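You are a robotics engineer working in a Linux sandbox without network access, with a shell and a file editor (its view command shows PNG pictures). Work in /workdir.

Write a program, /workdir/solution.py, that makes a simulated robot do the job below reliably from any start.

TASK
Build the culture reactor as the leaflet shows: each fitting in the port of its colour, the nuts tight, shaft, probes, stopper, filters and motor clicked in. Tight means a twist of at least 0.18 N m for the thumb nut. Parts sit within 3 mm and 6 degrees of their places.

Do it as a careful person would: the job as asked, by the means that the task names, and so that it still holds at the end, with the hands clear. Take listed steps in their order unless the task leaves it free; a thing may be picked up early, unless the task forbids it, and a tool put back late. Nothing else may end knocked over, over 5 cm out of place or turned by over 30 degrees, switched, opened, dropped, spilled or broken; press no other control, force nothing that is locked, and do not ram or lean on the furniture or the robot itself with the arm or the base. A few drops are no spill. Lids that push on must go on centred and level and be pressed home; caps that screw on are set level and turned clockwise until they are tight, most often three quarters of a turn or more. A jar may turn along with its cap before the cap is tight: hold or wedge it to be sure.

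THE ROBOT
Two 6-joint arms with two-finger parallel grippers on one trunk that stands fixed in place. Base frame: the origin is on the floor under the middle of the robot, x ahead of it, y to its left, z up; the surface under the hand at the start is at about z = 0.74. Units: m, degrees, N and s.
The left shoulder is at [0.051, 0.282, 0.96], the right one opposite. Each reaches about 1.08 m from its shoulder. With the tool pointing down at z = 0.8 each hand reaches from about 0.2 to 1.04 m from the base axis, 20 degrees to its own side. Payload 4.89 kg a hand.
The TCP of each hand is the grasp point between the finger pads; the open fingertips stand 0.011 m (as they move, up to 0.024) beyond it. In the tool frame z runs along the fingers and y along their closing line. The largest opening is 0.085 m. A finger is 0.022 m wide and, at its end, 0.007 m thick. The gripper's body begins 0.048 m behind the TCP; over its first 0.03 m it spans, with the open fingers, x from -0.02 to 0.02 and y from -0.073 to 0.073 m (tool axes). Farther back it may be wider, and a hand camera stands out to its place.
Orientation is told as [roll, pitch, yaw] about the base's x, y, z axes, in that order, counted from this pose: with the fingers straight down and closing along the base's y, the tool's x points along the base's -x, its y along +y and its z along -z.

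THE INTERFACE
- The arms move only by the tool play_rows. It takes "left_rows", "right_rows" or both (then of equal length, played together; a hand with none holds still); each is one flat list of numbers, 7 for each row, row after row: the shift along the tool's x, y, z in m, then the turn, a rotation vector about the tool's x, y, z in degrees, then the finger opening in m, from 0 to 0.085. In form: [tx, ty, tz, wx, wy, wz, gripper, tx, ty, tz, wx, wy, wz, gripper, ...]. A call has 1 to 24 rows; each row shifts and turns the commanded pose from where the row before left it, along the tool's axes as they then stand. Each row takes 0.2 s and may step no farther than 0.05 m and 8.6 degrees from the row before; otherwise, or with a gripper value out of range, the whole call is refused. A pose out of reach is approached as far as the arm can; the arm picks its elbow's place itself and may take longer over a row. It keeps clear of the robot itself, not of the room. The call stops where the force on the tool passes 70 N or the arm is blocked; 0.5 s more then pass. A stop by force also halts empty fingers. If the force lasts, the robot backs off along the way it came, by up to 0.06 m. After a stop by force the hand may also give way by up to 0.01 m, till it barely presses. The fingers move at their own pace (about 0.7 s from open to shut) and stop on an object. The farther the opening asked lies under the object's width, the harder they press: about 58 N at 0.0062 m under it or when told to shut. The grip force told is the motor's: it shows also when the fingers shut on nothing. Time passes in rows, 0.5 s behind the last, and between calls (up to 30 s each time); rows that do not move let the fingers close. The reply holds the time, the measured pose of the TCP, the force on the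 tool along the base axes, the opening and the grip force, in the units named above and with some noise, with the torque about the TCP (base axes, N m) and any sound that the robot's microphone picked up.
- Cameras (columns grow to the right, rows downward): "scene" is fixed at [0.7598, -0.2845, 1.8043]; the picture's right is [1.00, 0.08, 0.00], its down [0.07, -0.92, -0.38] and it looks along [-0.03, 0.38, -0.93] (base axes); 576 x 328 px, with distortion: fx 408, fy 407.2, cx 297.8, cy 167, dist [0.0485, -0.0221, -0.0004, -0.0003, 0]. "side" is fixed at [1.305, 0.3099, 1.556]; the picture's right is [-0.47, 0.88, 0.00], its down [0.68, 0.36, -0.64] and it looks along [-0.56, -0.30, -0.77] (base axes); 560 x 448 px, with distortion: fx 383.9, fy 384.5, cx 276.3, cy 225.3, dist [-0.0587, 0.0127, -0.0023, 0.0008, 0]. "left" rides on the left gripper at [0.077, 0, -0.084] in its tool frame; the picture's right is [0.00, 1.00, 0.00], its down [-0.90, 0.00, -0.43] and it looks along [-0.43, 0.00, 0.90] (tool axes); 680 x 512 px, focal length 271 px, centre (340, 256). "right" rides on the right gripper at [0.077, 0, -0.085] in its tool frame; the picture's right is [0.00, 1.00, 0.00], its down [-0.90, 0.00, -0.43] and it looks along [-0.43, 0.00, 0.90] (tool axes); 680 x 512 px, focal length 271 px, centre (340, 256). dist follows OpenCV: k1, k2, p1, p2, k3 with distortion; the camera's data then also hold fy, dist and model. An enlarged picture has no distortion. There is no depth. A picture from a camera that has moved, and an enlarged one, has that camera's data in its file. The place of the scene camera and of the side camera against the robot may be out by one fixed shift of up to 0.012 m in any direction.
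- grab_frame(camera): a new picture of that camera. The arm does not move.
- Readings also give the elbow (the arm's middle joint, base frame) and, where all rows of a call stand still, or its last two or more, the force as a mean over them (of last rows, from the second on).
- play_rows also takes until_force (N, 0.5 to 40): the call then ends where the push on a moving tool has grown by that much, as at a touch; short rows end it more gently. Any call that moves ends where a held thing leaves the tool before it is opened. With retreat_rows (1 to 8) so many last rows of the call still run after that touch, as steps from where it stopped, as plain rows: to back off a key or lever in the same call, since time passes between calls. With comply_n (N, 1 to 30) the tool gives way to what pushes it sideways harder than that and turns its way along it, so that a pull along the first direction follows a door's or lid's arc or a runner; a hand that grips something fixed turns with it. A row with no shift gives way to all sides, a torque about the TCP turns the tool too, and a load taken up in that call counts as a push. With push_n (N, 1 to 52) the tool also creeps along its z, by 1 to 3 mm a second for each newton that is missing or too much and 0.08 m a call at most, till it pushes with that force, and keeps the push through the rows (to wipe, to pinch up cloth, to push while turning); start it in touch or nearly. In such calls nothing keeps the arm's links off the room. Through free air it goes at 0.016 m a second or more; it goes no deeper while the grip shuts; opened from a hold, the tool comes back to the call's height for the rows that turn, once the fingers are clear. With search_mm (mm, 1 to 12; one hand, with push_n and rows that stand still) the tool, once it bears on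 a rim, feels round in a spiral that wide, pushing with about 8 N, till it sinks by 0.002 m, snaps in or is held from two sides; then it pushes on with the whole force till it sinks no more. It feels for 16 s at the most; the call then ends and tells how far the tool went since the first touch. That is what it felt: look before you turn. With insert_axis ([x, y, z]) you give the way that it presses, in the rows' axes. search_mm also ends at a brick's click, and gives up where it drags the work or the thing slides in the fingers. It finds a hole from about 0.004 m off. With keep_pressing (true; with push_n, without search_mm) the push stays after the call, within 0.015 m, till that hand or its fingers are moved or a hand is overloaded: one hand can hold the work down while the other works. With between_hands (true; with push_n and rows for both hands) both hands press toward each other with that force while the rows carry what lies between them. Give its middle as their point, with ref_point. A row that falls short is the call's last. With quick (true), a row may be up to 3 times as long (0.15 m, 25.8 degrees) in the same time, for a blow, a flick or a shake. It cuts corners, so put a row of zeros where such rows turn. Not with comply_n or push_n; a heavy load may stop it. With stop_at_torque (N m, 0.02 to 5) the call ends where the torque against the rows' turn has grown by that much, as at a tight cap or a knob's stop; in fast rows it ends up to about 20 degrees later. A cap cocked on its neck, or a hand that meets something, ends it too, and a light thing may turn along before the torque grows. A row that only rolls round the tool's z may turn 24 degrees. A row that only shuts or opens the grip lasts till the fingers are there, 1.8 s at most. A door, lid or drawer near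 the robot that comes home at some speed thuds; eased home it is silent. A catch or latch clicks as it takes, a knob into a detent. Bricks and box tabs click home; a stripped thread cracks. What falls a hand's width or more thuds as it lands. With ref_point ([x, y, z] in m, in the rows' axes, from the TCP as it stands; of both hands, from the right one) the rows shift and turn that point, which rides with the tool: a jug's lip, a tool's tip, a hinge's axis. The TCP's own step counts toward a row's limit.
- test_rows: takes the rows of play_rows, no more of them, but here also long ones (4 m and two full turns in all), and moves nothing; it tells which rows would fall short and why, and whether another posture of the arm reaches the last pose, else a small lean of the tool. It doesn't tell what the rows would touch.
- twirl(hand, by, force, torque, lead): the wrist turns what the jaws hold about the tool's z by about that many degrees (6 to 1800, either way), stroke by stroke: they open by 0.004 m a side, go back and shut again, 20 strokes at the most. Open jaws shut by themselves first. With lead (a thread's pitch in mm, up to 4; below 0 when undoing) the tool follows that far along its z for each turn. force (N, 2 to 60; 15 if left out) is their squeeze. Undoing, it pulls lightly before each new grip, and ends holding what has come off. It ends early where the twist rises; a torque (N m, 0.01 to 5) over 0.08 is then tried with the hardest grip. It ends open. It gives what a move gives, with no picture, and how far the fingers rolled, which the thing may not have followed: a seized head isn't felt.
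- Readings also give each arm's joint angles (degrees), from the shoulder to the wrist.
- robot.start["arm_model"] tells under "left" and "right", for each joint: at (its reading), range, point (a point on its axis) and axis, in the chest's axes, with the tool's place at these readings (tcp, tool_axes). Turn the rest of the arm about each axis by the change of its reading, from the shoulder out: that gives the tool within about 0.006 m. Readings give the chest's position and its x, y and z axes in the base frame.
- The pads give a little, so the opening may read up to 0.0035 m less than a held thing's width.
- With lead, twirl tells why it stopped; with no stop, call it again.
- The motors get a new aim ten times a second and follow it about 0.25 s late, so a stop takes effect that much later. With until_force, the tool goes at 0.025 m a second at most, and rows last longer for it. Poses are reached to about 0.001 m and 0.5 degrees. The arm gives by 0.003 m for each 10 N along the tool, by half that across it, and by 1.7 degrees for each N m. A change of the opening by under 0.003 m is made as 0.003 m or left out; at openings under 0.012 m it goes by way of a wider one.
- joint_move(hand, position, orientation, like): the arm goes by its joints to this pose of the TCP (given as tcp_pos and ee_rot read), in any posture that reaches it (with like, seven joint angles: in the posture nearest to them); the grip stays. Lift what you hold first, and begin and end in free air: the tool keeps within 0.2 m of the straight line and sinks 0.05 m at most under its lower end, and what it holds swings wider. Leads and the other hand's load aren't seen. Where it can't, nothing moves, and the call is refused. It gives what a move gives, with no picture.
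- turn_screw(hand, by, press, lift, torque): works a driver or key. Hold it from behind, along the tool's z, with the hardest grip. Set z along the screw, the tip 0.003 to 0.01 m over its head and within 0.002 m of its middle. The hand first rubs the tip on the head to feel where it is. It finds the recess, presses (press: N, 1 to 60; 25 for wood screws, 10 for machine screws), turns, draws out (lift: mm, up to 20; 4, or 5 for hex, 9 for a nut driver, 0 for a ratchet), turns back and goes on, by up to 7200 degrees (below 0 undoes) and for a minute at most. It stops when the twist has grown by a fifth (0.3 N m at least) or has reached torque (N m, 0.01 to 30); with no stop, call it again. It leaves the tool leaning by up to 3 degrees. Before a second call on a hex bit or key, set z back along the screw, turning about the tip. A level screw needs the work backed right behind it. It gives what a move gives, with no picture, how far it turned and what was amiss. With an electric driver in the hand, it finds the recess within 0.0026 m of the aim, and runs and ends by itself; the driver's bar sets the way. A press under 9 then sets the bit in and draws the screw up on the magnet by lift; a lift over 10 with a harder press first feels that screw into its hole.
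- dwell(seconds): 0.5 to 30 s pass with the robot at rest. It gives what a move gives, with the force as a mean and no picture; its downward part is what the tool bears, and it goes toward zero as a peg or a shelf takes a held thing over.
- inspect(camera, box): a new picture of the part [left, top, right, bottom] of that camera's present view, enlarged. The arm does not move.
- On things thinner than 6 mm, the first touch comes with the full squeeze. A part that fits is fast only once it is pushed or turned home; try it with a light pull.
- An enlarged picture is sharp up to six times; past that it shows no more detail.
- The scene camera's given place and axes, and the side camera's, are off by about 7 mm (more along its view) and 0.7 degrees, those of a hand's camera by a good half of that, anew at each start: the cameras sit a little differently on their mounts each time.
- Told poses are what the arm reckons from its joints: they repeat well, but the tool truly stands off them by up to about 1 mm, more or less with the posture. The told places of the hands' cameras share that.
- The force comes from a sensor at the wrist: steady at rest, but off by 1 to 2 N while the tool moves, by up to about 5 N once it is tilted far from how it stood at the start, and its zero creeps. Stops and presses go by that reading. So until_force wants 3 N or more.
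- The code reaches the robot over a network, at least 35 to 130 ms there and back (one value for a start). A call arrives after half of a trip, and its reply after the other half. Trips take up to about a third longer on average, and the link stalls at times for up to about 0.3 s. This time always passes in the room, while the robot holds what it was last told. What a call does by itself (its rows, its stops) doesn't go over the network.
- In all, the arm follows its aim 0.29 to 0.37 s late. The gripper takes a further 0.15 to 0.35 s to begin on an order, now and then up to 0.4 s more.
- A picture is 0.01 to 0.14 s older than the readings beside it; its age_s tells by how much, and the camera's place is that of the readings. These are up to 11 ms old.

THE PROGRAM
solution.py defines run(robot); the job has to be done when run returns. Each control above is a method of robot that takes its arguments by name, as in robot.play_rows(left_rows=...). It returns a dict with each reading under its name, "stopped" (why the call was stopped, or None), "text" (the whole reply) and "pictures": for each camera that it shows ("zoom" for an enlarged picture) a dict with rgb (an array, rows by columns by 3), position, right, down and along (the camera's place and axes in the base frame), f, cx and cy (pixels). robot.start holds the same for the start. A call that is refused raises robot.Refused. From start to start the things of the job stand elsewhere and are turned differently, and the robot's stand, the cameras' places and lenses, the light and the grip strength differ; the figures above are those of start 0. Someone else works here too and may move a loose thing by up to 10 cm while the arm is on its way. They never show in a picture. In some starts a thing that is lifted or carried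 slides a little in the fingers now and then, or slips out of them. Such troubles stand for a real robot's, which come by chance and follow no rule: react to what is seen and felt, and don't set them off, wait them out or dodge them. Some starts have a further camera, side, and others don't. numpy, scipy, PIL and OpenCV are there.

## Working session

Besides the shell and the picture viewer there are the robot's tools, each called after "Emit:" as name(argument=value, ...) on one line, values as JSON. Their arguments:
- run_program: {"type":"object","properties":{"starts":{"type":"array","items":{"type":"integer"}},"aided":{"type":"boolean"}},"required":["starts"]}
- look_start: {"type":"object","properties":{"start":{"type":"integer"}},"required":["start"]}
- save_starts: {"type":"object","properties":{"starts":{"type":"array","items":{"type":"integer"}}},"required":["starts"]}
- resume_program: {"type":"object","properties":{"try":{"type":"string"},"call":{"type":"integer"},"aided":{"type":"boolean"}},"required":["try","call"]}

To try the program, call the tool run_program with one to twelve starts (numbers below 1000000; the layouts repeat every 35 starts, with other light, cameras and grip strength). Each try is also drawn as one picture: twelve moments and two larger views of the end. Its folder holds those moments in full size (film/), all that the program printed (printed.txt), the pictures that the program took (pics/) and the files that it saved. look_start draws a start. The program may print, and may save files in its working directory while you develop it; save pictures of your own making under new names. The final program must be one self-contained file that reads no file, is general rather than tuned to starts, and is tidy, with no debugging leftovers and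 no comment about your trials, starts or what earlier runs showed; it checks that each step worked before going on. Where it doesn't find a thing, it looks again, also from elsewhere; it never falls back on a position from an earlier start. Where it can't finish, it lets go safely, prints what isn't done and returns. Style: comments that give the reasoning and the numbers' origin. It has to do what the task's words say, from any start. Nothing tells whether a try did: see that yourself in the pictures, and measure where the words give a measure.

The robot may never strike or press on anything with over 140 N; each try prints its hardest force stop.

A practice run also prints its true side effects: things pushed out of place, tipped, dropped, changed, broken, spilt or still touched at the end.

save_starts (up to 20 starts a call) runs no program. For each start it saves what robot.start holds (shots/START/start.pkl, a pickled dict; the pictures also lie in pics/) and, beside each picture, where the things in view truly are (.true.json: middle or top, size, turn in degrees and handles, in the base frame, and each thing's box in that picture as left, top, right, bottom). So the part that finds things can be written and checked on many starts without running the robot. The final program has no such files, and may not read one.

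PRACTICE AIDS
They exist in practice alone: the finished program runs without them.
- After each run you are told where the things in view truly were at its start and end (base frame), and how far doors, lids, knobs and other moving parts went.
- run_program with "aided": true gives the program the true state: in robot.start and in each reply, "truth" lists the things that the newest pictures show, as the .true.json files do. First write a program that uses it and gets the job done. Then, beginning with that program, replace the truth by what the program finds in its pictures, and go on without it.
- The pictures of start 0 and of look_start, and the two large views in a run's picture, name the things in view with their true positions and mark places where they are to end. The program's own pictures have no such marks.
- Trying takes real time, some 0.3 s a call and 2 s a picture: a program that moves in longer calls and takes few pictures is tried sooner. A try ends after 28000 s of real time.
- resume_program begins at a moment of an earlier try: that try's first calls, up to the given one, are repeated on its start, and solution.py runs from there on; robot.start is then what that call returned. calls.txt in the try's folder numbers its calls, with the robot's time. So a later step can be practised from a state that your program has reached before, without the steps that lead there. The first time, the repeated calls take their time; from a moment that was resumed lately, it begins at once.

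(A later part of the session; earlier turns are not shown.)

```bash
cd /workdir; ls; ls dev | head -100; ls log | tail -20; wc -l dev/p*.py; cat solution.py
```

```text
data
dev
log
pics
runs
shots
solution.py
start0
tmp
__pycache__
bak1
build.py
c1.py
c2.py
c3.py
c4.py
d_survey.py
devrun.py
dv.py
e.py
e1.py
e2.py
e3.py
e4.py
e5.py
e6.py
e7.py
ed.py
ed1.py
exp1.py
exp2.py
fake.py
head.txt
last.sh
lib0.py
lib1.py
map.py
mont.py
old_p6.txt
old_p7.txt
p1_kin.py
p2_world.py
p3_vision.py
p4_arm.py
p5_survey.py
p6_hand.py
p7_job.py
py
rep.sh
showlog.py
side.py
sub.py
t1.py
t10.py
t11.py
t12.py
t13.py
t14.py
t15.py
t16.py
t17.py
t18.py
t19.py
t2.py
t20.py
t21.py
t22.py
t23.py
t24.py
t25.py
t26.py
t27.py
t28.py
t29.py
t3.py
t30.py
t31.py
t32.py
t33.py
t34.py
t35.py
t36.py
t37.py
t38.py
t4.py
t40.py
t41.py
t42.py
t43.py
t44.py
t45.py
t46.py
t47.py
t48.py
t49.py
t5.py
t50.py
t6.py
t7.py
t8.py
t9.py
tr.py
vis0.py
035_start127
035_start130
035_start131
036_start111
037_start111
038_start111
039_start111
040_start111
041_start140
041_start143
041_start145
041_start147
041_start148
041_start151
041_start158
041_start159
041_start161
041_start164
041_start167
041_start168
   179 dev/p1_kin.py
   492 dev/p2_world.py
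   210 dev/p3_vision.py
   220 dev/p4_arm.py
   358 dev/p5_survey.py
   526 dev/p6_hand.py
   488 dev/p7_job.py
  2473 total
import sys, os; sys.path.insert(0,'/workdir/dev'); import devrun, exp2
def run(robot):
    s = int(os.getcwd().split('start')[-1]); F = exp2.flip
    if s == 140: devrun.main(robot, 4200, hooks={1: F('steel impeller'), 2: F('spacer sleeve'), 3: F('plastic impeller')}, last=5)
    elif s == 143: devrun.main(robot, 4200, hooks={5: F('thumb nut'), 8: F('drive coupling'), 9: F('blanking stopper', (180,))}, last=10)
    else: devrun.main(robot, 4200)
```

```bash
cd /workdir/dev; cat p4_arm.py
```

```text
from p3_vision import *


# ---------------------------------------------------------------- one arm

class Trouble(Exception):
    """A step went wrong; it can be tried again after a new look."""


OPEN = 0.085
CAMERA = pose((0.077, 0, -0.084), np.array([[0, -0.903, -0.43], [1, 0, 0], [0, -0.43, 0.903]]))  # in the tool
PICTURE, FOCAL = np.array([680, 512]), 271
CRUISE = 1.12  # TCP height that passes over everything; the leaflet, the tallest thing, ends at 1.0
SLACK, RELEASE = 9 * MM, 7 * MM  # how much wider than a part the fingers are when they come and when they leave
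LIFT = 0.04  # how high over the bench a part is carried
TIGHT, ROOMY = 3 * MM, 15 * MM  # room to keep when going straight up or down, and when travelling


def viewpoint(point, yaw, lean, off, distance):
    """The hand's pose from which the camera sees the point at that distance, `off` degrees from the tool's z
    toward the fingers."""
    axes = hand_axes(yaw, lean)
    ray = axes @ turn((0, 1, 0), -off) @ UP
    return pose(point - distance * ray - axes @ CAMERA[:3, 3], axes)


class Arm:
    def __init__(self, robot, side, world):
        self.robot, self.side, self.world = robot, side, world
        self.sign = 1 if side == 'left' else -1
        self.linkage = Linkage((0.06, 0.42 * self.sign, 0.96))  # the first joint, from robot.start["arm_model"]
        self.home = pose((0.32, 0.55 * self.sign, 1.15), hand_axes(0))  # out of the other arm's way
        self.camera_fix, self.calibrated = np.eye(4), False  # how the camera sits off its told place
        self.held, self.hold = None, None  # the part in the fingers and its pose in the tool's frame
        self.heard, self.sag = '', np.zeros(6)
        self.read(robot.start)
        self.aim, self.grip = self.at, min(self.opening, OPEN)  # what the arm was last told

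    def read(self, reply):
        axes = Rotation.from_euler('xyz', reply[self.side + '_ee_rot'], degrees=True).as_matrix() @ FINGERS_DOWN
        self.at = pose(reply[self.side + '_tcp_pos'], axes)
        self.force, self.torque = (np.array(reply[f'{self.side}_wrist_{what}']) for what in ('force', 'torque'))
        self.opening = reply[self.side + '_opening']
        self.heard += ' '.join(text for text in reply.get('text', '').split('\n') if 'heard' in text)
        if self.held:
            self.held.T = self.at @ self.hold
        return reply

    # ---- moving

    def play(self, path=(), grip=None, still=0, step=0.04, degrees=8.2, **options):
        """Runs through the poses in rows of at most that step and turn. Gives the reason of an early stop."""
        self.grip = self.grip if grip is None else float(np.clip(grip, 0, OPEN))
        fine = [T for A, B in zip([self.aim, *path], path) for T in line(A, B, step / 4, degrees / 4)]
        rows, stopped = [], None
        for T, following in itertools.zip_longest(fine, fine[1:]):
            farther = np.full(6, np.inf) if following is None else motion(self.aim, following)
            if np.linalg.norm(farther[:3]) > step or np.linalg.norm(farther[3:]) > degrees:
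                rows.append([*motion(self.aim, T), self.grip])
                self.aim = T
        rows += [[0] * 6 + [self.grip]] * still
        for k in range(0, len(rows), 24):
            flat = [round(float(value), 7) for row in rows[k:k + 24] for value in row]
            stopped = self.read(self.robot.play_rows(**{self.side + '_rows': flat}, **options))['stopped']
            if stopped:
                break
        if stopped: log('    stop', mm(self.at[:3, 3]), 'aim', dm(self.at, self.aim)[0], self.force, self.torque, stopped[:90])  # dev
        if stopped or 'push_n' in options:
            self.aim = self.at
        if self.held and (self.opening < self.held.kind.narrowest - 4 * MM or 'left the tool' in (stopped or '')):
            thing, self.held = self.held, None
            self.play(grip=thing.kind.width + SLACK, still=1)  # shut fingers might still cage it, and drop it from on high
            thing.T, thing.kind, thing.lost = standing(*thing.middle[:2]), KINDS[thing.name], True
            raise Trouble(f'the {thing.name} slipped out of the fingers')
        return stopped

    def move(self, path=(), **options):
        stopped = self.play(path, **options)
        if stopped:
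            raise Trouble(stopped)

    def steer(self, T, **options):
        """Goes straight to a pose near by, allowing for how far the arm stands off its aim. Part of that is
        the joints' play, which comes out differently each time, so it is averaged over the last moves."""
        self.sag = (self.sag + motion(self.at, self.aim)) / 2
        log('    off', *dm(self.aim, self.at))  # dev
        return self.play([T @ pose(self.sag[:3], turn(self.sag[3:], np.linalg.norm(self.sag[3:])))], still=1, **options)

    def room(self, path, opening, ignore=()):
        """For each pose, how far the hand, its load and the wrist stay from everything else."""
        ignore = [*ignore, self.held]
        elbow, fore, first, second = self.linkage.chain(self.linkage.joints(path)[0])[0]
        # Forearm and wrist are tubes 80 mm across, whose caps stand out a little beyond the joints.
        tubes = [(fore, elbow, (0.1, 0.2, 0.3, 0.45, 0.6)), (fore, first, (-0.15, 0.25, 0.65)),
                 (first, second, (-0.15, 0.3, 0.7, 1.15)), (second, path[:, :3, 3], (-0.08,))]
        balls = np.stack([a + k * (b - a) for a, b, shares in tubes for k in shares], 1)
        room = self.world.clearance(balls, ignore, 0.07).min(1) - 0.05
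        return np.minimum(room, self.world.room(hand_shape(round(opening / MM)), path, ignore))

    def laden_room(self, path, opening):
        if not self.held:
            return self.room(path, opening)
        return np.minimum(self.room(path, self.opening), self.world.room(self.held.shape, path @ self.hold, [self.held]))

    def climb(self, T, z):
        """The poses from T up to that height, drawing back toward the shoulder only as far as the reach demands.
        The last two joints hardly move in this, so they may be a little past their planned ends."""
        back = unit((self.linkage.foot - T[:3, 3]) * (1, 1, 0))
        path = np.tile(T, (max(math.ceil((z - T[2, 3]) / 0.01), 0) + 1, 1, 1))
        path[:, 2, 3] += 0.01 * np.arange(len(path))
        for k in range(1, len(path)):
            reached = self.linkage.joints(path[k:], 4)[1]
            if reached.all():
                break
            if not reached[0]:
                steps = np.tile(path[k], (14, 1, 1))
                steps[:, :3, 3] += np.outer(np.arange(1, 15) * 2 * MM, back)
                reached = self.linkage.joints(steps, 4)[1]
                if not reached.any():
                    return path[:k]
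                path[k:, :2, 3] = steps[reached.argmax(), :2, 3]
        return path

    def open_above(self, T, opening, ignore=(), least=TIGHT):
        """Whether the hand can come down to the pose from above."""
        path = self.climb(T, CRUISE)
        return all(self.room(part, opening, ignore).min() > least for part in (path[1:6], path[6:14], path[14::2]) if len(part))

    def lowered(self, up, across, down):
        """The same way, but with the held part as near the bench as leaves room, so that it cannot fall far.
        To a high place it climbs 0.2 m before the end at the latest, which is well off the base."""
        path = np.concatenate([down[:1], up[-1:], across])
        load = path @ self.hold
        spare = (load[:, 2, :3] @ self.held.shape.skin.T).min(1) + load[:, 2, 3] - TABLE - LIFT
        high_end, path, spare = spare[0] > 0.02, path[1:], spare[1:]
        if high_end:
            spare *= np.linalg.norm((path - path[-1])[:, :2, 3], axis=1) > 0.2
        drops, free = np.zeros(len(path)), spare > 0
        for drop in np.arange(0.02, spare.max() + 0.02, 0.02):
            if free.any():
                poses = raised(path[free], -np.minimum(drop, spare[free]))
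                free[free] = self.linkage.joints(poses)[1] & (self.laden_room(poses, self.grip) > ROOMY)
                drops[free] = np.minimum(drop, spare[free])
                free &= spare > drop
        if high_end:
            drops = np.minimum.accumulate(drops)  # once up, it stays up
        path = raised(path, -minimum_filter1d(drops, 3))  # each pose then lies in its neighbours' free columns too
        up, down = (way[:max((way[:, 2, 3] <= end[2, 3]).sum(), 1)] for way, end in ((up, path[0]), (down, path[-1])))
        return up, np.concatenate([path[1:], down[-1:]]), down

    def go(self, T, grip=None):
        """Goes up, across and down to the pose, as low as leaves room. Empty fingers change their opening
        on the way across. Where there is only a narrow way, it goes slowly and stops at a touch."""
        grip = self.grip if grip is None or self.held else grip
        top = max(self.aim[2, 3], T[2, 3])
        for narrow, z in itertools.product((False, True), (0, *np.arange(top, max(top, CRUISE) + 0.15, 0.04))):
            up, down = self.climb(self.aim, z), self.climb(T, z)
            across = self.linkage.sweep(up[-1], down[-1])
            openings = np.linspace(grip, self.grip, 1 + math.ceil(abs(grip - self.grip) / 0.025))
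            if any(self.laden_room(across[::-2], opening).min() < (2 * TIGHT if narrow else ROOMY) for opening in openings):
                continue
            rooms = self.laden_room(up[::2], self.grip), self.laden_room(down[::2], grip)
            if all(room.min() > min(TIGHT / 2, room[0] - 1 * MM) - 2 * MM * narrow for room in rooms):
                if narrow: log('  NARROW')  # dev
                care = {'until_force': 10} if narrow else {}
                if self.held and max(len(up), len(down)) > 2:
                    up, across, down = self.lowered(up, across, down)
                self.move(up[1:], step=0.03, **care)
                self.move(across, grip=grip, step=0.025 if self.held else 0.04, **care)  # what slips is not flung far
                self.move(down[-2::-1], step=0.03, **care)
                self.sag = np.zeros(6)
                return
        raise Trouble('there is no clear way for the hand')

    def rise(self, by):
        """Rises out of a touch, and forgets what the touch may have left between the arm's aim and its place."""
        self.move(self.climb(self.aim, self.aim[2, 3] + by)[1:], step=0.02, still=1)
        log('    risen', *dm(self.aim, self.at))  # dev
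        self.aim = self.at

    def park(self):
        if np.abs(self.aim - self.home).max() > 0.01:
            self.go(self.home)

    # ---- looking

    def picture(self, box):
        reply = self.robot.inspect(camera=self.side, box=[int(round(edge)) for edge in box])
        return View(reply['pictures']['zoom'], self)

    def look(self, point, radius):
        """An enlarged picture that holds a ball of that radius round the point. It is taken once the arm is at
        rest, since a picture is older than the readings that tell the camera's place."""
        self.move(still=1)
        seen = apply(inverse(self.at @ CAMERA @ self.camera_fix), point)
        slant = np.linalg.norm(seen) / seen[2]  # things look stretched toward the picture's border
        half = PICTURE / 2 * np.clip(radius * FOCAL * slant / seen[2] / (PICTURE[1] / 2), 1 / 6, 1)
        middle = np.clip(seen[:2] / seen[2] * FOCAL + PICTURE / 2, half, PICTURE - half)
        return self.picture([*(middle - half), *(middle + half)])

    def sees(self, path, point, ignore):
        """From which of the poses the camera has a free line to the point."""
        eyes = (path @ CAMERA)[:, :3, 3]
        sight = point + unit(eyes - point)[:, None] * np.arange(0.012, 0.15, 0.006)[:, None]
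        return self.world.clearance(sight, [*ignore, self.held], 0.01).min(1) > 3 * MM

    def peer(self, thing, point, radius, distance, yaw=None, slant=10):
        """Goes to where the camera sees the point from about that distance, yaw and slant, and takes a picture."""
        yaw = bearing(-self.aim[:3, 0]) if yaw is None else yaw
        choices = np.array(list(itertools.product(range(0, 360, 15), (-20, 0, 20, 35), (0, 10, 25), (1, 1.4, 2))))
        poses = np.array([viewpoint(point, y, lean, off, distance * far) for y, lean, off, far in choices])
        y, lean, off, far = choices.T
        cost = np.abs(wrap(y - yaw)) / 6 + np.abs(lean) + np.abs(lean + off - slant) + 50 * far
        cost += 100 * ~self.sees(poses, point, [thing])
        order = [k for k in np.argsort(cost) if self.linkage.joints(poses[k])[1][0]]
        for k in order[:200]:
            if self.laden_room(poses[k:k + 1], OPEN)[0] > ROOMY and self.open_above(poses[k], OPEN):
                self.go(poses[k], grip=OPEN)  # open fingers hide the least
                return self.look(point, radius)
        raise Trouble(f'the camera cannot be brought to the {thing.name}')
```

```bash
cd /workdir/dev; cat p6_hand.py
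```

```text
from p5_survey import *


# ---------------------------------------------------------------- handling one part

PAD = 11 * MM  # half a finger's width
ALL_ROUND = range(0, 360, 10)
LEANS = (0, 12, 22, 30, 38, 45, 52, 60, 75, 90, 105, 120)  # between the fingers and the part's axis
HOVER = 30 * MM  # how high over its seat's mouth a part waits while it is looked at
FINE = (1.2 * MM, 0.6 * MM, 0.3 * MM)  # distances over which edges are sought in close pictures
TWIST = 0.18  # N m: what the task calls tight
FAINT = 0.2  # least agreement of a held part, which may be seen against the clutter of the room
PRESENT = 0.3  # least agreement of a part that is really there; a bare bench gives about 0.1
CLEAR = 0.45  # below this, a part that is there may still lie otherwise than thought


class Seat:
    """Where a part belongs: its pose in the host's frame (no host: the bench), how far it slides in, and how
    far short of the end the hand lets go of it."""

    def __init__(self, host, local, depth=0, short=0):
        self.host, self.local, self.depth, self.short = host, local, depth * MM, short * MM

    @property
    def T(self):
        return self.host.T @ self.local if self.host else self.local

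    @property
    def mouth(self):
        return self.T[:3, 3] + self.depth * UP


def grasps(thing, steepest):
    """Poses of the hand in the part's frame, those most nearly along its axis first, and the part's frames to
    try them in: all round if it stands, else those that have the hand more or less on top."""
    kind, lying = thing.kind, 25 < thing.tilt < 155
    lows, flip = kind.lying if lying else kind.lows, np.eye(4)
    frames = spins(thing.T, bearing(-thing.T[2, :3]) + np.array([0, -8, 8, -15, 15, -22, 22, -30, 30]) if lying else ALL_ROUND)
    if thing.tilt >= 155:  # on its head, it is taken from the other end
        lows, flip = [5 * MM], pose(kind.length * UP, turn((0, 1, 0), 180))
    closed, floor = hand_shape(round(kind.width / MM) + 1), thing.foot[2] + 2 * MM
    for lean, low in itertools.product(LEANS, lows):
        sin, cos = math.sin(math.radians(lean)), abs(math.cos(math.radians(lean)))
        # How far the pads' leading corner passes the axis. On a lying part the tips have to stay off the bench,
        # and a shallow grasp lets the hand roll toward one finger.
        passes = [PAD * cos + 12 * MM * sin]
        if lying:
            spare = apply(frames[0], (12 * MM * sin, 0, low + PAD * sin))[2] - floor
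            spare -= PAD * abs(math.cos(math.radians(lean - thing.tilt + 90)))
            deepest = passes[0] + min(spare, 0) / math.sin(math.radians(thing.tilt))
            passes = [deepest] * bool(deepest > 2 * MM) + [4 * MM] * bool(deepest > 5.5 * MM)
            passes += [7 * MM] * bool(deepest < 5.5 * MM and thing.perched)  # where it juts out over an edge
        for beyond, axes in itertools.product(passes, [hand_axes(180, -lean), hand_axes(0, lean)][:2 if lean else 1]):
            grasp = flip @ pose((beyond - PAD * cos, 0, low + PAD * sin) - tip_length(kind.width) * axes[:, 2], axes)
            x, _, z = apply(inverse(grasp), kind.core).T
            borne = ((np.abs(x) < PAD) & (z < tip_length(kind.width) - 1 * MM)).sum()  # mm of it between the pads
            clear = closed.distance(apply(inverse(grasp), kind.shape.skin), MM).min() > 0
            if borne >= 4 and clear and angle(grasp[:3, 2], -UP) < steepest + 1:
                yield frames, grasp


def touched(kind, hold):
    """The point of a held part's axis that is nearest to the middle of the pads."""
    return apply(inverse(hold), (tip_length(kind.width) - 8 * MM) * UP) * UP


def way_out(thing):
    """How far a part must be lifted straight up; out of a hole and past its neighbours, that is 125 mm."""
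    if thing.tilt < 25:
        return 0.125 if thing.name in RACK or thing.foot[2] > TABLE + 0.015 else LIFT
    return 0.125 if thing.middle[2] > TABLE + 0.03 else LIFT


class Hand(Arm):
    def __init__(self, *basics):
        super().__init__(*basics)
        self.shunned = []  # poses in which the hand failed to take a part
        self.worked = []  # the parts that it has pressed on, or turned in vain
        self.misses = 0  # how often it has set out to put in the part that it holds

    # ---- choosing grasps

    def stances(self, frames, grasp, opening, rise, thing, point=None, least=TIGHT):
        """Those of the part's frames in which the hand can take up the grasp and rise from it, best first:
        with more room, a free sight of the point, and less turning of the wrist."""
        if not len(frames):
            return
        poses = frames @ grasp
        joints, able = self.linkage.joints(poses)
        able &= self.linkage.joints(raised(poses, rise))[1] & (poses[:, 2, 2] < -0.45)
        for T in self.shunned:
            able &= (np.abs(poses - T)[:, :3] > [0.25, 0.25, 0.25, 0.01]).any((1, 2))
        if not able.any():
            return
        frames, poses, joints = frames[able], poses[able], joints[able]
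        room = self.room(poses, opening, [thing])
        merit = np.minimum(room, 8 * MM) - 0.5 * MM * np.abs(joints[:, 5] - self.linkage.joints(self.aim)[0][0, 5])
        merit -= 1 * MM * (np.abs(joints[:, 5]) > 2.7) + 1 * MM * (joints[:, 2] < 0.35)  # near the joints' ends
        if point is not None:
            merit += 3 * MM * self.sees(raised(poses, rise), point, [thing])
        for k in np.argsort(-merit):
            if room[k] > least and self.open_above(poses[k], opening, [thing], least):
                yield frames[k]

    def stance(self, *conditions, **more):
        return next(self.stances(*conditions, **more), None)

    def takes(self, thing, steepest=180):
        """The grasps in which the hand can take the part from where it is."""
        least = TIGHT / 2 if thing.perched else TIGHT  # the tips have to come close to what it lies on
        for frames, grasp in grasps(thing, steepest):
            starts = self.stances(frames, grasp, thing.kind.width + SLACK, way_out(thing), thing, thing.middle, least)
            for frame in itertools.islice(starts, None if thing.kind.keyed else 1):
                yield inverse(thing.T) @ frame @ grasp

    def puts(self, thing, grasp, seat, least=TIGHT):
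        """The part's frame at the seat in which the hand can best let go of it, or None."""
        frames = spins(raised(seat.T, seat.short), [0] if thing.kind.keyed else ALL_ROUND)
        rise = seat.depth - seat.short + HOVER
        return self.stance(frames, grasp, thing.kind.width + RELEASE, rise, thing, seat.mouth, least)

    def plan(self, thing, seat, steepest):
        """A grasp that serves both where the part is and at the seat, or None."""
        return next((grasp for grasp in self.takes(thing, steepest) if self.puts(thing, grasp, seat) is not None), None)

    # ---- taking a part

    def miss(self, thing, why):
        """Gives up on the part's place, and on that of the rack or holder that it stood in."""
        thing.lost = True
        if thing.carrier and not thing.carrier.kind and thing.carrier.name != 'base':
            thing.carrier.lost = True
        raise Trouble(why)

    def fit(self, thing, views, poses, reach):
        """Fits a part that rests somewhere to close pictures, and gives it with its agreement. It may lean a little
        where it stands in a hole, and pictures from two postures may disagree by a good millimetre."""
        others, shifts = self.world.apart_from(thing), shift_grid(1.5 * MM * (len(views) - 1), 0.4 * MM)
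        seen = fit_part(thing.name, poses, views, others, reach)
        refine({seen: freedom(2 * MM, 0.2 * MM, 3, 0.7 if thing.carrier else 0)}, views, others, FINE)
        return seen, agreement(seen, views[-1:], others, shifts)[0].max() * credible(seen, views, others)

    def reconsider(self, thing, views, seen, score):
        """The fit, or a better one if the part plainly rests in another way than thought."""
        if thing.carrier or thing.kind.keyed:
            return seen, score
        other, better = self.fit(thing, views, poses_on(thing.foot, thing.kind, thing.kind.rests), 12 * MM)
        log('  rests %.2f %.2f' % (score, better), 'differ %.0f' % angle(other.T[:3, 2], seen.T[:3, 2]))  # dev
        margin = 0.01 if 45 < seen.tilt < 135 and 45 < other.tilt < 135 else 0.04  # a filter's two ends differ little
        if seen.T[2, 2] * other.T[2, 2] < -0.9:  # seen end-on, both ways up fit: the one that explains more edges is it
            old, new = (evidence(fit, views, self.world.apart_from(thing)) for fit in (seen, other))
            margin = -0.1 if new > 1.15 * abs(old) else margin
        return (other, better) if better > score + margin else (seen, score)

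    def accept(self, thing, seen, score, view):
        log('fit', thing.name, mm(seen.middle), 'by', mm(seen.middle - thing.middle), 'tilt %.1f' % seen.tilt, 'agree %.2f' % score, (seen, view))  # dev
        if score < PRESENT:
            self.miss(thing, f'the {thing.name} is not where it was')
        thing.T = seen.T

    def examine(self, thing):
        """Measures the part from above, and gives the picture. End-on, a rod looks much like the hole that it
        stands in, so it is seen from a slant."""
        radius, kind = thing.shape.ball[1], thing.kind
        view = self.peer(thing, thing.middle, radius + 14 * MM, radius + 0.16, slant=30 if thing.carrier else 10)
        yaws = (-4, 0, 4) if kind.keyed or thing.tilt > 5 else range(0, kind.period or 1, 15)
        poses = [pose(thing.middle, turn(UP, yaw)) @ pose(-thing.middle) @ thing.T for yaw in yaws]
        seen, score = self.fit(thing, [view], poses, (6 if thing.carrier else 12) * MM)
        seen, score = self.reconsider(thing, [view], seen, score)
        if thing.carrier or kind.keyed or not PRESENT / 2 < score < CLEAR or not self.scrutinise([thing], thing.foot):
            self.accept(thing, seen, score, view)
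        return view

    def scrutinise(self, things, place):
        """Looks at the place from three sides for any of the parts, resting or else leaning in any way on what
        is there. Tells whether it found one."""
        others, yaw = self.world.apart_from(*things), bearing(place - self.linkage.foot)
        reach = max(22 * MM, *[thing.kind.length / 2 + 8 * MM for thing in things])
        radius = reach + max(thing.shape.ball[1] for thing in things)
        views = [self.peer(things[0], place + 0.015 * UP, radius, 0.15 + radius, yaw + aside, 25) for aside in (0, 110, -110)]
        levels = [shelf[0, 2] for shelf in self.world.shelves() if abs(shelf[0, 2] - place[2]) < 0.05
                  and cv2.pointPolygonTest(cv2.convexHull(shelf[:, :2].astype(np.float32)), place[:2], True) > -reach]
        best = 0, None, None
        for leaning in (False, True):
            for thing, z in itertools.product({t.name: t for t in things}.values(), levels):
                tilts = range(8, 180, 8 if thing.shape.ball[1] > 0.03 else 16) if leaning else thing.kind.rests
                seen = fit_part(thing.name, poses_on((*place[:2], z), thing.kind, tilts), views, others, reach, leaning)
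                refine({seen: freedom(1 * MM, 1 * MM * leaning, 3, 3 * leaning)}, views, others, FINE)
                score = loose_agreement(seen, views, others, 1 * MM) * credible(seen, views, others)
                log('  scrutiny', thing.name, leaning, mm(seen.middle), 'tilt %.0f agree %.2f' % (seen.tilt, score))  # dev
                best = max(best, (score - 0.03 * leaning, thing, seen), key=lambda trial: trial[0])
            if best[0] > CLEAR + 0.1:
                break
        score, thing, seen = best
        log('scrutinised', mm(place), '%.2f' % score, *[(seen, view) for view in views if seen])  # dev
        if score > CLEAR - 0.05:
            thing.T, thing.carrier, thing.lost = seen.T, None, False
        return score > CLEAR - 0.05

    def close_on(self, thing):
        self.move(grip=0, still=2)
        if not thing.kind.narrowest - 3 * MM < self.opening < thing.kind.width + 1 * MM:  # the pads give a little
            log('  opening', mm(self.opening))  # dev
            self.move(grip=thing.kind.width + SLACK, still=1)
            self.rise(0.04)
            self.miss(thing, f'the fingers did not close on the {thing.name} as they should')

    def pick(self, thing, grasp, view):
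        kind = thing.kind
        self.shunned.append(thing.T @ grasp)
        self.go(raised(thing.T @ grasp, 0.04), grip=kind.width + SLACK)
        views = [view, self.look(thing.middle, thing.shape.ball[1] + 6 * MM)]
        axis, (seen, score) = thing.T[:3, 2], self.fit(thing, views, [thing.T], 3 * MM)
        if score < CLEAR + 0.15:
            seen, score = self.reconsider(thing, views, seen, score)
        self.accept(thing, seen, score, views[1])
        if angle(axis, thing.T[:3, 2]) > 15 or np.linalg.norm((thing.T @ grasp - self.shunned[-1])[:3, 3]) > 8 * MM:
            self.shunned.pop()
            raise Trouble(f'the {thing.name} lies otherwise than thought')
        if any(self.steer(raised(thing.T @ grasp, height), until_force=7) for height in (12 * MM, 0)):
            if not thing.perched or (self.at - thing.T @ grasp)[2, 3] > 2 * MM:  # else it was only what the part lies on
                self.rise(0.04)
                self.miss(thing, f'the fingers met something on their way to the {thing.name}')
            self.play([raised(self.at, 0.5 * MM)])
        self.close_on(thing)
        log('grip', mm(self.opening), dm(thing.T @ grasp, self.at), self.force)  # dev
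        # The pads centre the part between them and lay its axis along their faces.
        hold = inverse(self.at) @ thing.T
        square = Rotation.align_vectors([hold[:3, 2] * (1, 0, 1)], [hold[:3, 2]])[0].as_matrix()
        rotation, point = square @ hold[:3, :3], touched(kind, hold)
        self.hold = pose(apply(hold, point) * (1, 0, 1) - rotation @ point, rotation)
        self.held, self.heard, self.misses, thing.carrier = thing, '', 0, None
        self.shunned.clear()
        self.lift(way_out(thing))

    def lift(self, height):
        """Lifts the held part straight up or, from under something, after the shortest sidestep that frees it."""
        start, ways = raised(self.aim, 3 * MM), []
        for length, way in [(0, 0), *itertools.product((5, 10, 20, 40, 70), range(0, 360, 20))] * (15 < self.held.tilt < 165):
            aside = shifted(start, length * MM * heading(way))
            path = np.concatenate([line(start, aside), line(aside, raised(aside, height))])
            ways.append((self.laden_room(path, self.opening).min() - length * MM / 100, aside))
            if ways[-1][0] > -1 * MM:
                break
        if len(ways) > 1:
            log('  sidestep', dm(start, max(ways, key=lambda way: way[0])[1])[0], mm([ways[0][0], max(w[0] for w in ways)]))  # dev
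            self.play([start, max(ways, key=lambda way: way[0])[1]], step=0.005, until_force=10)
< truncated lines 248-281 >
....2 * MM)[0])]
        slid = search([pose(pivot, turn(y, swing) @ turn(across, roll)) @ pose(-pivot) @ T for T in spun
                       for swing in np.arange(-16, 16, step) for roll in (-step, 0, step)], slides, 8, 2 * MM, 4)
        kept = search([thing.T], shift_grid(1.6 * MM, 0.4 * MM, *view.T[:3, :2].T), 1, 0.4 * MM, 1.2)
        changed = slid[0] > kept[0] + 0.06
        log('hold', '%.2f' % kept[0], dm(thing.T, kept[1]), 'SLID' if changed else 'slid', '%.2f' % slid[0], dm(thing.T, slid[1]), (thing.moved((slid if changed else kept)[1]), view))  # dev
        thing.lost = max(slid[0], kept[0]) < FAINT
        if not thing.lost:
            thing.T = (slid if changed else kept)[1]
            self.hold = inverse(self.at) @ thing.T
        return changed and not thing.lost

    def sight(self, seat):
        """Corrects the host's place by what shows round the mouth of the seat, from the posture in which the
        part goes in; the arm's own errors are then the same in the picture and in the move."""
        host, others = self.world.whole(seat.host)
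        view = self.look(seat.mouth, max(0.028, 1.3 * self.held.shape.box[1, 0]))
        refine({host: freedom(1.5 * MM, yaw=0.3)}, [view], others, (2 * MM, *FINE))
        score, length = agreement(host, [view], others)
        log('sight', host.name, dm(seat.host.T, host.T), 'agree %.2f of %.0f' % (score[0], length / MM), (host, view))  # dev
        if score[0] > PRESENT:
            self.world.move(seat.host, host.T)
        elif length > 0.03:  # with less than that in view, the picture tells nothing either way
            self.world.one('rack' if seat.host.name == 'rack' else 'base').lost = True
            raise Trouble(f'the {host.name} is not where it was')

    def place(self, seat):
        """Takes the held part to the seat and slides it in as far as a light push goes. Gives its turn there."""
        thing = self.held
        self.misses += 1

        def above(height):
            return raised(seat.T @ spin @ inverse(self.hold), height)

        def gap():
            return thing.T[2, 3] - seat.T[2, 3] - seat.short
        for _ in range(2):
            frame = self.puts(thing, inverse(self.hold), seat, least=0.5 * MM)
            if frame is None:
                raise Trouble(f'the {thing.name} cannot be put in as it is held')
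            spin = inverse(raised(seat.T, seat.short)) @ frame
            self.go(above(seat.depth + HOVER))
            if not self.study_hold():
                break
        if seat.host and thing.lost:
            raise Trouble(f'the {thing.name} has slid far in the fingers')
        if seat.host:
            self.sight(seat)
        self.heard = ''
        for height in (seat.depth + 12 * MM, seat.depth + 3 * MM, seat.short - 2.5 * MM):
            stopped = self.steer(above(height), until_force=6)
            log('  down', mm(height), dm(above(0), self.at), self.force, stopped and 'STOP', self.heard)  # dev
            if stopped:
                break
        if seat.host and gap() > 4 * MM:
            self.push(8, search_mm=3.5)
            log('  SEARCH', dm(above(0), self.at), self.force, self.heard)  # dev
        if gap() > (4 if seat.host else 13) * MM and not self.clicked() and not thing.lost:
            self.rise(seat.depth - seat.short + HOVER - gap())
            raise Trouble(f'the {thing.name} did not go in')
        return spin

    def push(self, newtons, path=(), **options):
        """Pushes straight down, then eases off: the arm gives by 0.3 mm a newton, so its aim is that much too deep."""
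        down = [float(value) for value in -self.aim[2, :3]]
        if not self.play(path, still=0 if len(path) else 8, push_n=newtons, insert_axis=down, **options):
            log('    pushed', self.force)  # dev
            self.aim = raised(self.at, -0.3 * MM * newtons)
            self.play([self.at])

    def release(self, seat, spin):
        thing, self.held = self.held, None
        self.move(grip=thing.kind.width + RELEASE, still=1)
        thing.T, thing.carrier, thing.kind = seat.T @ spin, seat.host, KINDS[thing.name]
        self.rise(0.045)

    def clicked(self):
        return 'snap' in self.heard or 'click' in self.heard

    def press(self, thing):
        """Presses on the part's top with shut fingertips, harder each time, till it clicks. Push fits take up
        to 45 N by the task's description."""
        grasp = pose((0, 0, thing.kind.length + tip_length(0)), FINGERS_DOWN)
        frame = self.stance(spins(thing.T, ALL_ROUND), grasp, 0, 0.02, thing)
        if frame is None:
            raise Trouble(f'the top of the {thing.name} cannot be reached')
        top = frame @ grasp
        self.go(raised(top, 0.02), grip=0)
        self.steer(raised(top, 8 * MM))
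        if not self.steer(raised(top, -5 * MM), until_force=5):
            self.rise(0.04)
            self.miss(thing, f'the top of the {thing.name} was not felt')
        log('  touch', dm(top, self.at), self.force, self.heard)  # dev
        for newtons in (20, 35, 50):
            if not self.clicked():
                self.push(newtons)
                log('  press', newtons, dm(top, self.at), self.force, self.heard)  # dev
        self.worked.append(thing)
        self.rise(0.03)
        self.move(grip=thing.kind.width + RELEASE, still=1)

    def confirm(self, thing, seat):
        """Makes sure by a picture that the part sits in its seat. Failing that it also looks from the side, and
        then at the seat's mouth, where the part may have stuck."""
        radius, others, views = max(0.025, 1.2 * thing.shape.box[1, 0]), self.world.apart_from(thing), []
        for height, aside in ((0, False), (0, True), (seat.depth - 8 * MM, True)):
            T, yaw = raised(thing.T, height), bearing(-self.aim[:3, 0]) + 90
            top = apply(T, (0, 0, thing.kind.length - 8 * MM))
            views.append(self.peer(thing, top, radius, 0.16, yaw, slant=30) if aside else self.look(top, radius))
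            shifts = (np.arange(-2 * MM, seat.depth + 2 * MM, 0.5 * MM) - height)[:, None] * UP
            poses = spins(T, range(0, thing.kind.period % 360 or 1, 10))
            seen = thing.moved(best_poses(thing, poses, views, others, shifts, 0.6 * MM)[0])
            refine({seen: freedom(0.5 * MM, 1 * MM, 2, 3 if height else 0.5)}, views, others, FINE)
            score, length = agreement(seen, views, others)
            log('confirm', thing.name, mm(seen.T[:3, 3] - seat.T[:3, 3]), 'agree %.2f' % score[0], mm(length), (seen, views[-1]))  # dev
            if score[0] > PRESENT and seen.T[2, 3] - seat.T[2, 3] < 2.5 * MM:
                return
            if aside and score[0] > PRESENT:
                thing.T, thing.carrier = seen.T, None
                raise Trouble(f'the {thing.name} sits {(seen.T - seat.T)[2, 3] / MM:.0f} mm too high')
        thing.lost = True
        raise Trouble(f'the {thing.name} is not in its seat')

    # ---- the nuts, and things that have to be slid

    def tighten(self, nut):
        """Screws the nut down in strokes of the wrist, with the tool's axis on the stud."""
        grasp = pose((0, 0, 7 * MM + tip_length(nut.kind.width)), FINGERS_DOWN)
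        opening = nut.kind.width + 8 * MM
        start = nut.T @ grasp
        roll = math.degrees(self.linkage.joints(start)[0][0, 5])
        sweep = spins(start, roll + np.arange(-156, 157, 12))  # clockwise, from one end of the joint to the other
        clear = self.linkage.joints(sweep)[1] & (self.room(sweep, opening, [nut, nut.carrier]) > TIGHT)
        runs = [list(run) for free, run in itertools.groupby(range(len(sweep)), lambda k: clear[k]) if free]
        sweep = sweep[max(runs, key=len, default=[])]
        if len(sweep) < 5:
            raise Trouble('there is no room to turn the thumb nut')
        self.go(raised(sweep[0], 0.025), grip=opening)
        if any(self.steer(raised(sweep[0], height), until_force=7) for height in (12 * MM, 0)):
            self.rise(0.04)
            self.miss(nut, 'the fingers met something on their way to the thumb nut')

        def reached():
            return np.abs(sweep[:, :3, 0] - self.aim[:3, 0]).sum(1).argmin()

        def rolls():
            """The sweep about the tool's z as it now stands: only rows that do nothing but roll may turn 24 degrees."""
            return spins(self.aim, 12 * (np.arange(len(sweep)) - reached()))
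        # Fast strokes run it down till it drags on the gasket. From there it is turned step by step, till the
        # twist has three times read half as much again as what counts as tight; in the grip it jitters by 0.05.
        snug, proofs = False, 0
        for _ in range(math.ceil(9 * 360 / 12 / (len(sweep) - 1))):  # the thread is 6 turns long
            idle = self.torque[2]
            self.close_on(nut)
            snug = snug or self.play(rolls()[1:], degrees=23.9, stop_at_torque=0.1)
            twists = []  # dev
            for T in rolls()[reached() + 1:]:
                self.move([T], degrees=23.9, still=2)
                proofs += self.torque[2] - idle > 1.5 * TWIST
                twists.append('%.2f' % (self.torque[2] - idle))  # dev
                if proofs == 3:
                    break
            log('  stroke', len(sweep), mm(self.opening), dm(nut.T @ grasp, self.at)[0], *twists)  # dev
            self.move(grip=opening, still=1)
            if proofs == 3:
                break
            self.move(rolls()[:reached()][::-1], degrees=23.9, still=2)
        self.rise(0.04)
        if proofs < 3:
            self.worked.append(nut)
            if self.worked.count(nut) % 2 == 0:  # after three times the thread's length it has not bitten, and comes off
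                nut.carrier = None
            raise Trouble('the thumb nut did not get tight')

    def drag(self, base, shift):
        """Slides the base over the bench by its vessel's wall, at its leading side so that it does not swing round."""
        wall, opening = (VESSEL_OUTSIDE + VESSEL_INSIDE) / 2 * MM, 22 * MM
        grips = [(frame, pose((wall, 0, VESSEL_TOP * MM), hand_axes(yaw))) for frame in spins(base.T, ALL_ROUND) for yaw in (90, -90)]
        for frame, grasp in sorted(grips, key=lambda grip: -grip[0][:3, 0] @ shift):
            ends = (frame, None), (shifted(frame, shift), base)
            if all(self.stance(end[None], grasp, opening, 0.04, ignore) is not None for end, ignore in ends):
                break
        else:
            raise Trouble('the base cannot be gripped')
        self.go(raised(frame @ grasp, 0.04), grip=opening)
        if any(self.steer(raised(frame @ grasp, height), until_force=7) for height in (0.026, 0)):
            self.rise(0.04)
            self.miss(base, 'the fingers met something on their way to the base')
        self.move(grip=0, still=2)
        before = self.at[:3, 3]
        self.play([shifted(self.aim, shift)], step=0.005, until_force=35)  # it slides at about 13 N
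        log('drag', mm(shift), mm(self.at[:3, 3] - before), mm(self.opening), self.force)  # dev
        self.world.move(base, shifted(base.T, (self.at[:3, 3] - before) * (1, 1, 0)))
        self.aim = self.at
        self.move(grip=opening, still=3)
        self.rise(0.04)

    def pull(self, plate, shift):
        """Slides the head plate over the bench with shut fingertips pressed on its leading edge, which is some
        60 mm nearer than its boss. Tells whether there was a way to."""
        edge = apply(plate.T, PLATE_TOP * MM * UP) + 0.056 * unit(shift)
        for lean, side in itertools.product(LEANS[:8], (1, -1)):
            axes = hand_axes(90 - 90 * side, lean * side)
            grasp = pose(PAD * math.sin(math.radians(lean)) * UP - tip_length(0) * axes[:, 2], axes)
            for frame in self.stances(spins(pose(edge), ALL_ROUND), grasp, 0, 0.02, plate):
                path = line(frame @ grasp, shifted(frame @ grasp, shift))
                if self.linkage.reaches(path) and self.room(path, 0, [plate]).min() > TIGHT and self.open_above(path[-1], 0, [plate]):
                    self.go(raised(frame @ grasp, 0.02), grip=0)
                    self.steer(raised(frame @ grasp, 8 * MM))
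                    self.steer(raised(frame @ grasp, -3 * MM), until_force=5)
                    self.push(12, [shifted(self.aim, shift)], step=0.005)  # four times the plate's weight
                    self.rise(0.03)
                    plate.lost = True
                    return True
        return False

    def shove(self, thing, shift):
        """Pushes a part that cannot be gripped where it lies: with a finger's flat back, or with both fingers
        a little apart, so that it stays before them. Where something stands close by, the fingers may meet the
        part off its middle or near its top. Tells whether there was a way to."""
        way, opening = unit(shift), min(thing.kind.width / 3, 9 * MM)
        side, body, half = np.cross(UP, way), thing.skin - thing.foot, 7.5 * MM + opening / 2
        corners = np.array(list(itertools.product((-PAD, 0, PAD), (-half, 0, half), [tip_length(opening)])))
        slants = sorted(itertools.product((0, 20, -20, 40, -40), (0, 20, -20, 35, -35)), key=lambda slant: math.hypot(*slant))
        axes = np.array([pose(rotation=hand_axes(bearing(way) + yaw, *slant)) for slant in slants for yaw in (0, 180, 90, 270)])
        tips = corners @ axes[:, :3, :3].transpose(0, 2, 1)
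        axes[:, :3, 3] = -np.c_[tips[:, 4, :2], tips[..., 2].min(1)]
        for height, aside, back in itertools.product((4 * MM, body[:, 2].max() - 3.5 * MM), (0, 7 * MM, -7 * MM), (0.018, 0.032)):
            met = body[(np.abs(body @ side - aside) < 14 * MM) & (body[:, 2] > height)]
            if not len(met):
                continue
            starts = shifted(axes, thing.foot + ((met @ way).min() - back) * way + aside * side + height * UP)
            starts = starts[self.linkage.joints(starts)[1] & (self.world.clearance(tips + starts[:, None, :3, 3], [], 0.01).min(1) > TIGHT)]
            for start in starts[self.room(starts, opening) > TIGHT][:8] if len(starts) else ():
                path = line(start, shifted(start, shift + (back - PAD) * way))
                if (self.linkage.reaches(path) and self.room(path, opening, [thing]).min() > TIGHT
                        and self.open_above(start, opening) and self.open_above(path[-1], opening, [thing])):
                    self.go(raised(start, 0.04), grip=opening)
                    if not self.steer(start, until_force=7):
                        self.play(path, step=0.005, until_force=7)
                    log('shoved', thing.name, mm(shift), mm([height, aside, back]), 'slant %.0f' % angle(-start[:3, 2], UP), dm(start, self.at)[0])  # dev
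                    thing.T = shifted(thing.T, max((self.at - start)[:3, 3] @ way - back + PAD, 0) * way)
                    self.play([shifted(self.aim, -4 * MM * way)])
                    self.rise(0.04)
                    return True
        return False
```

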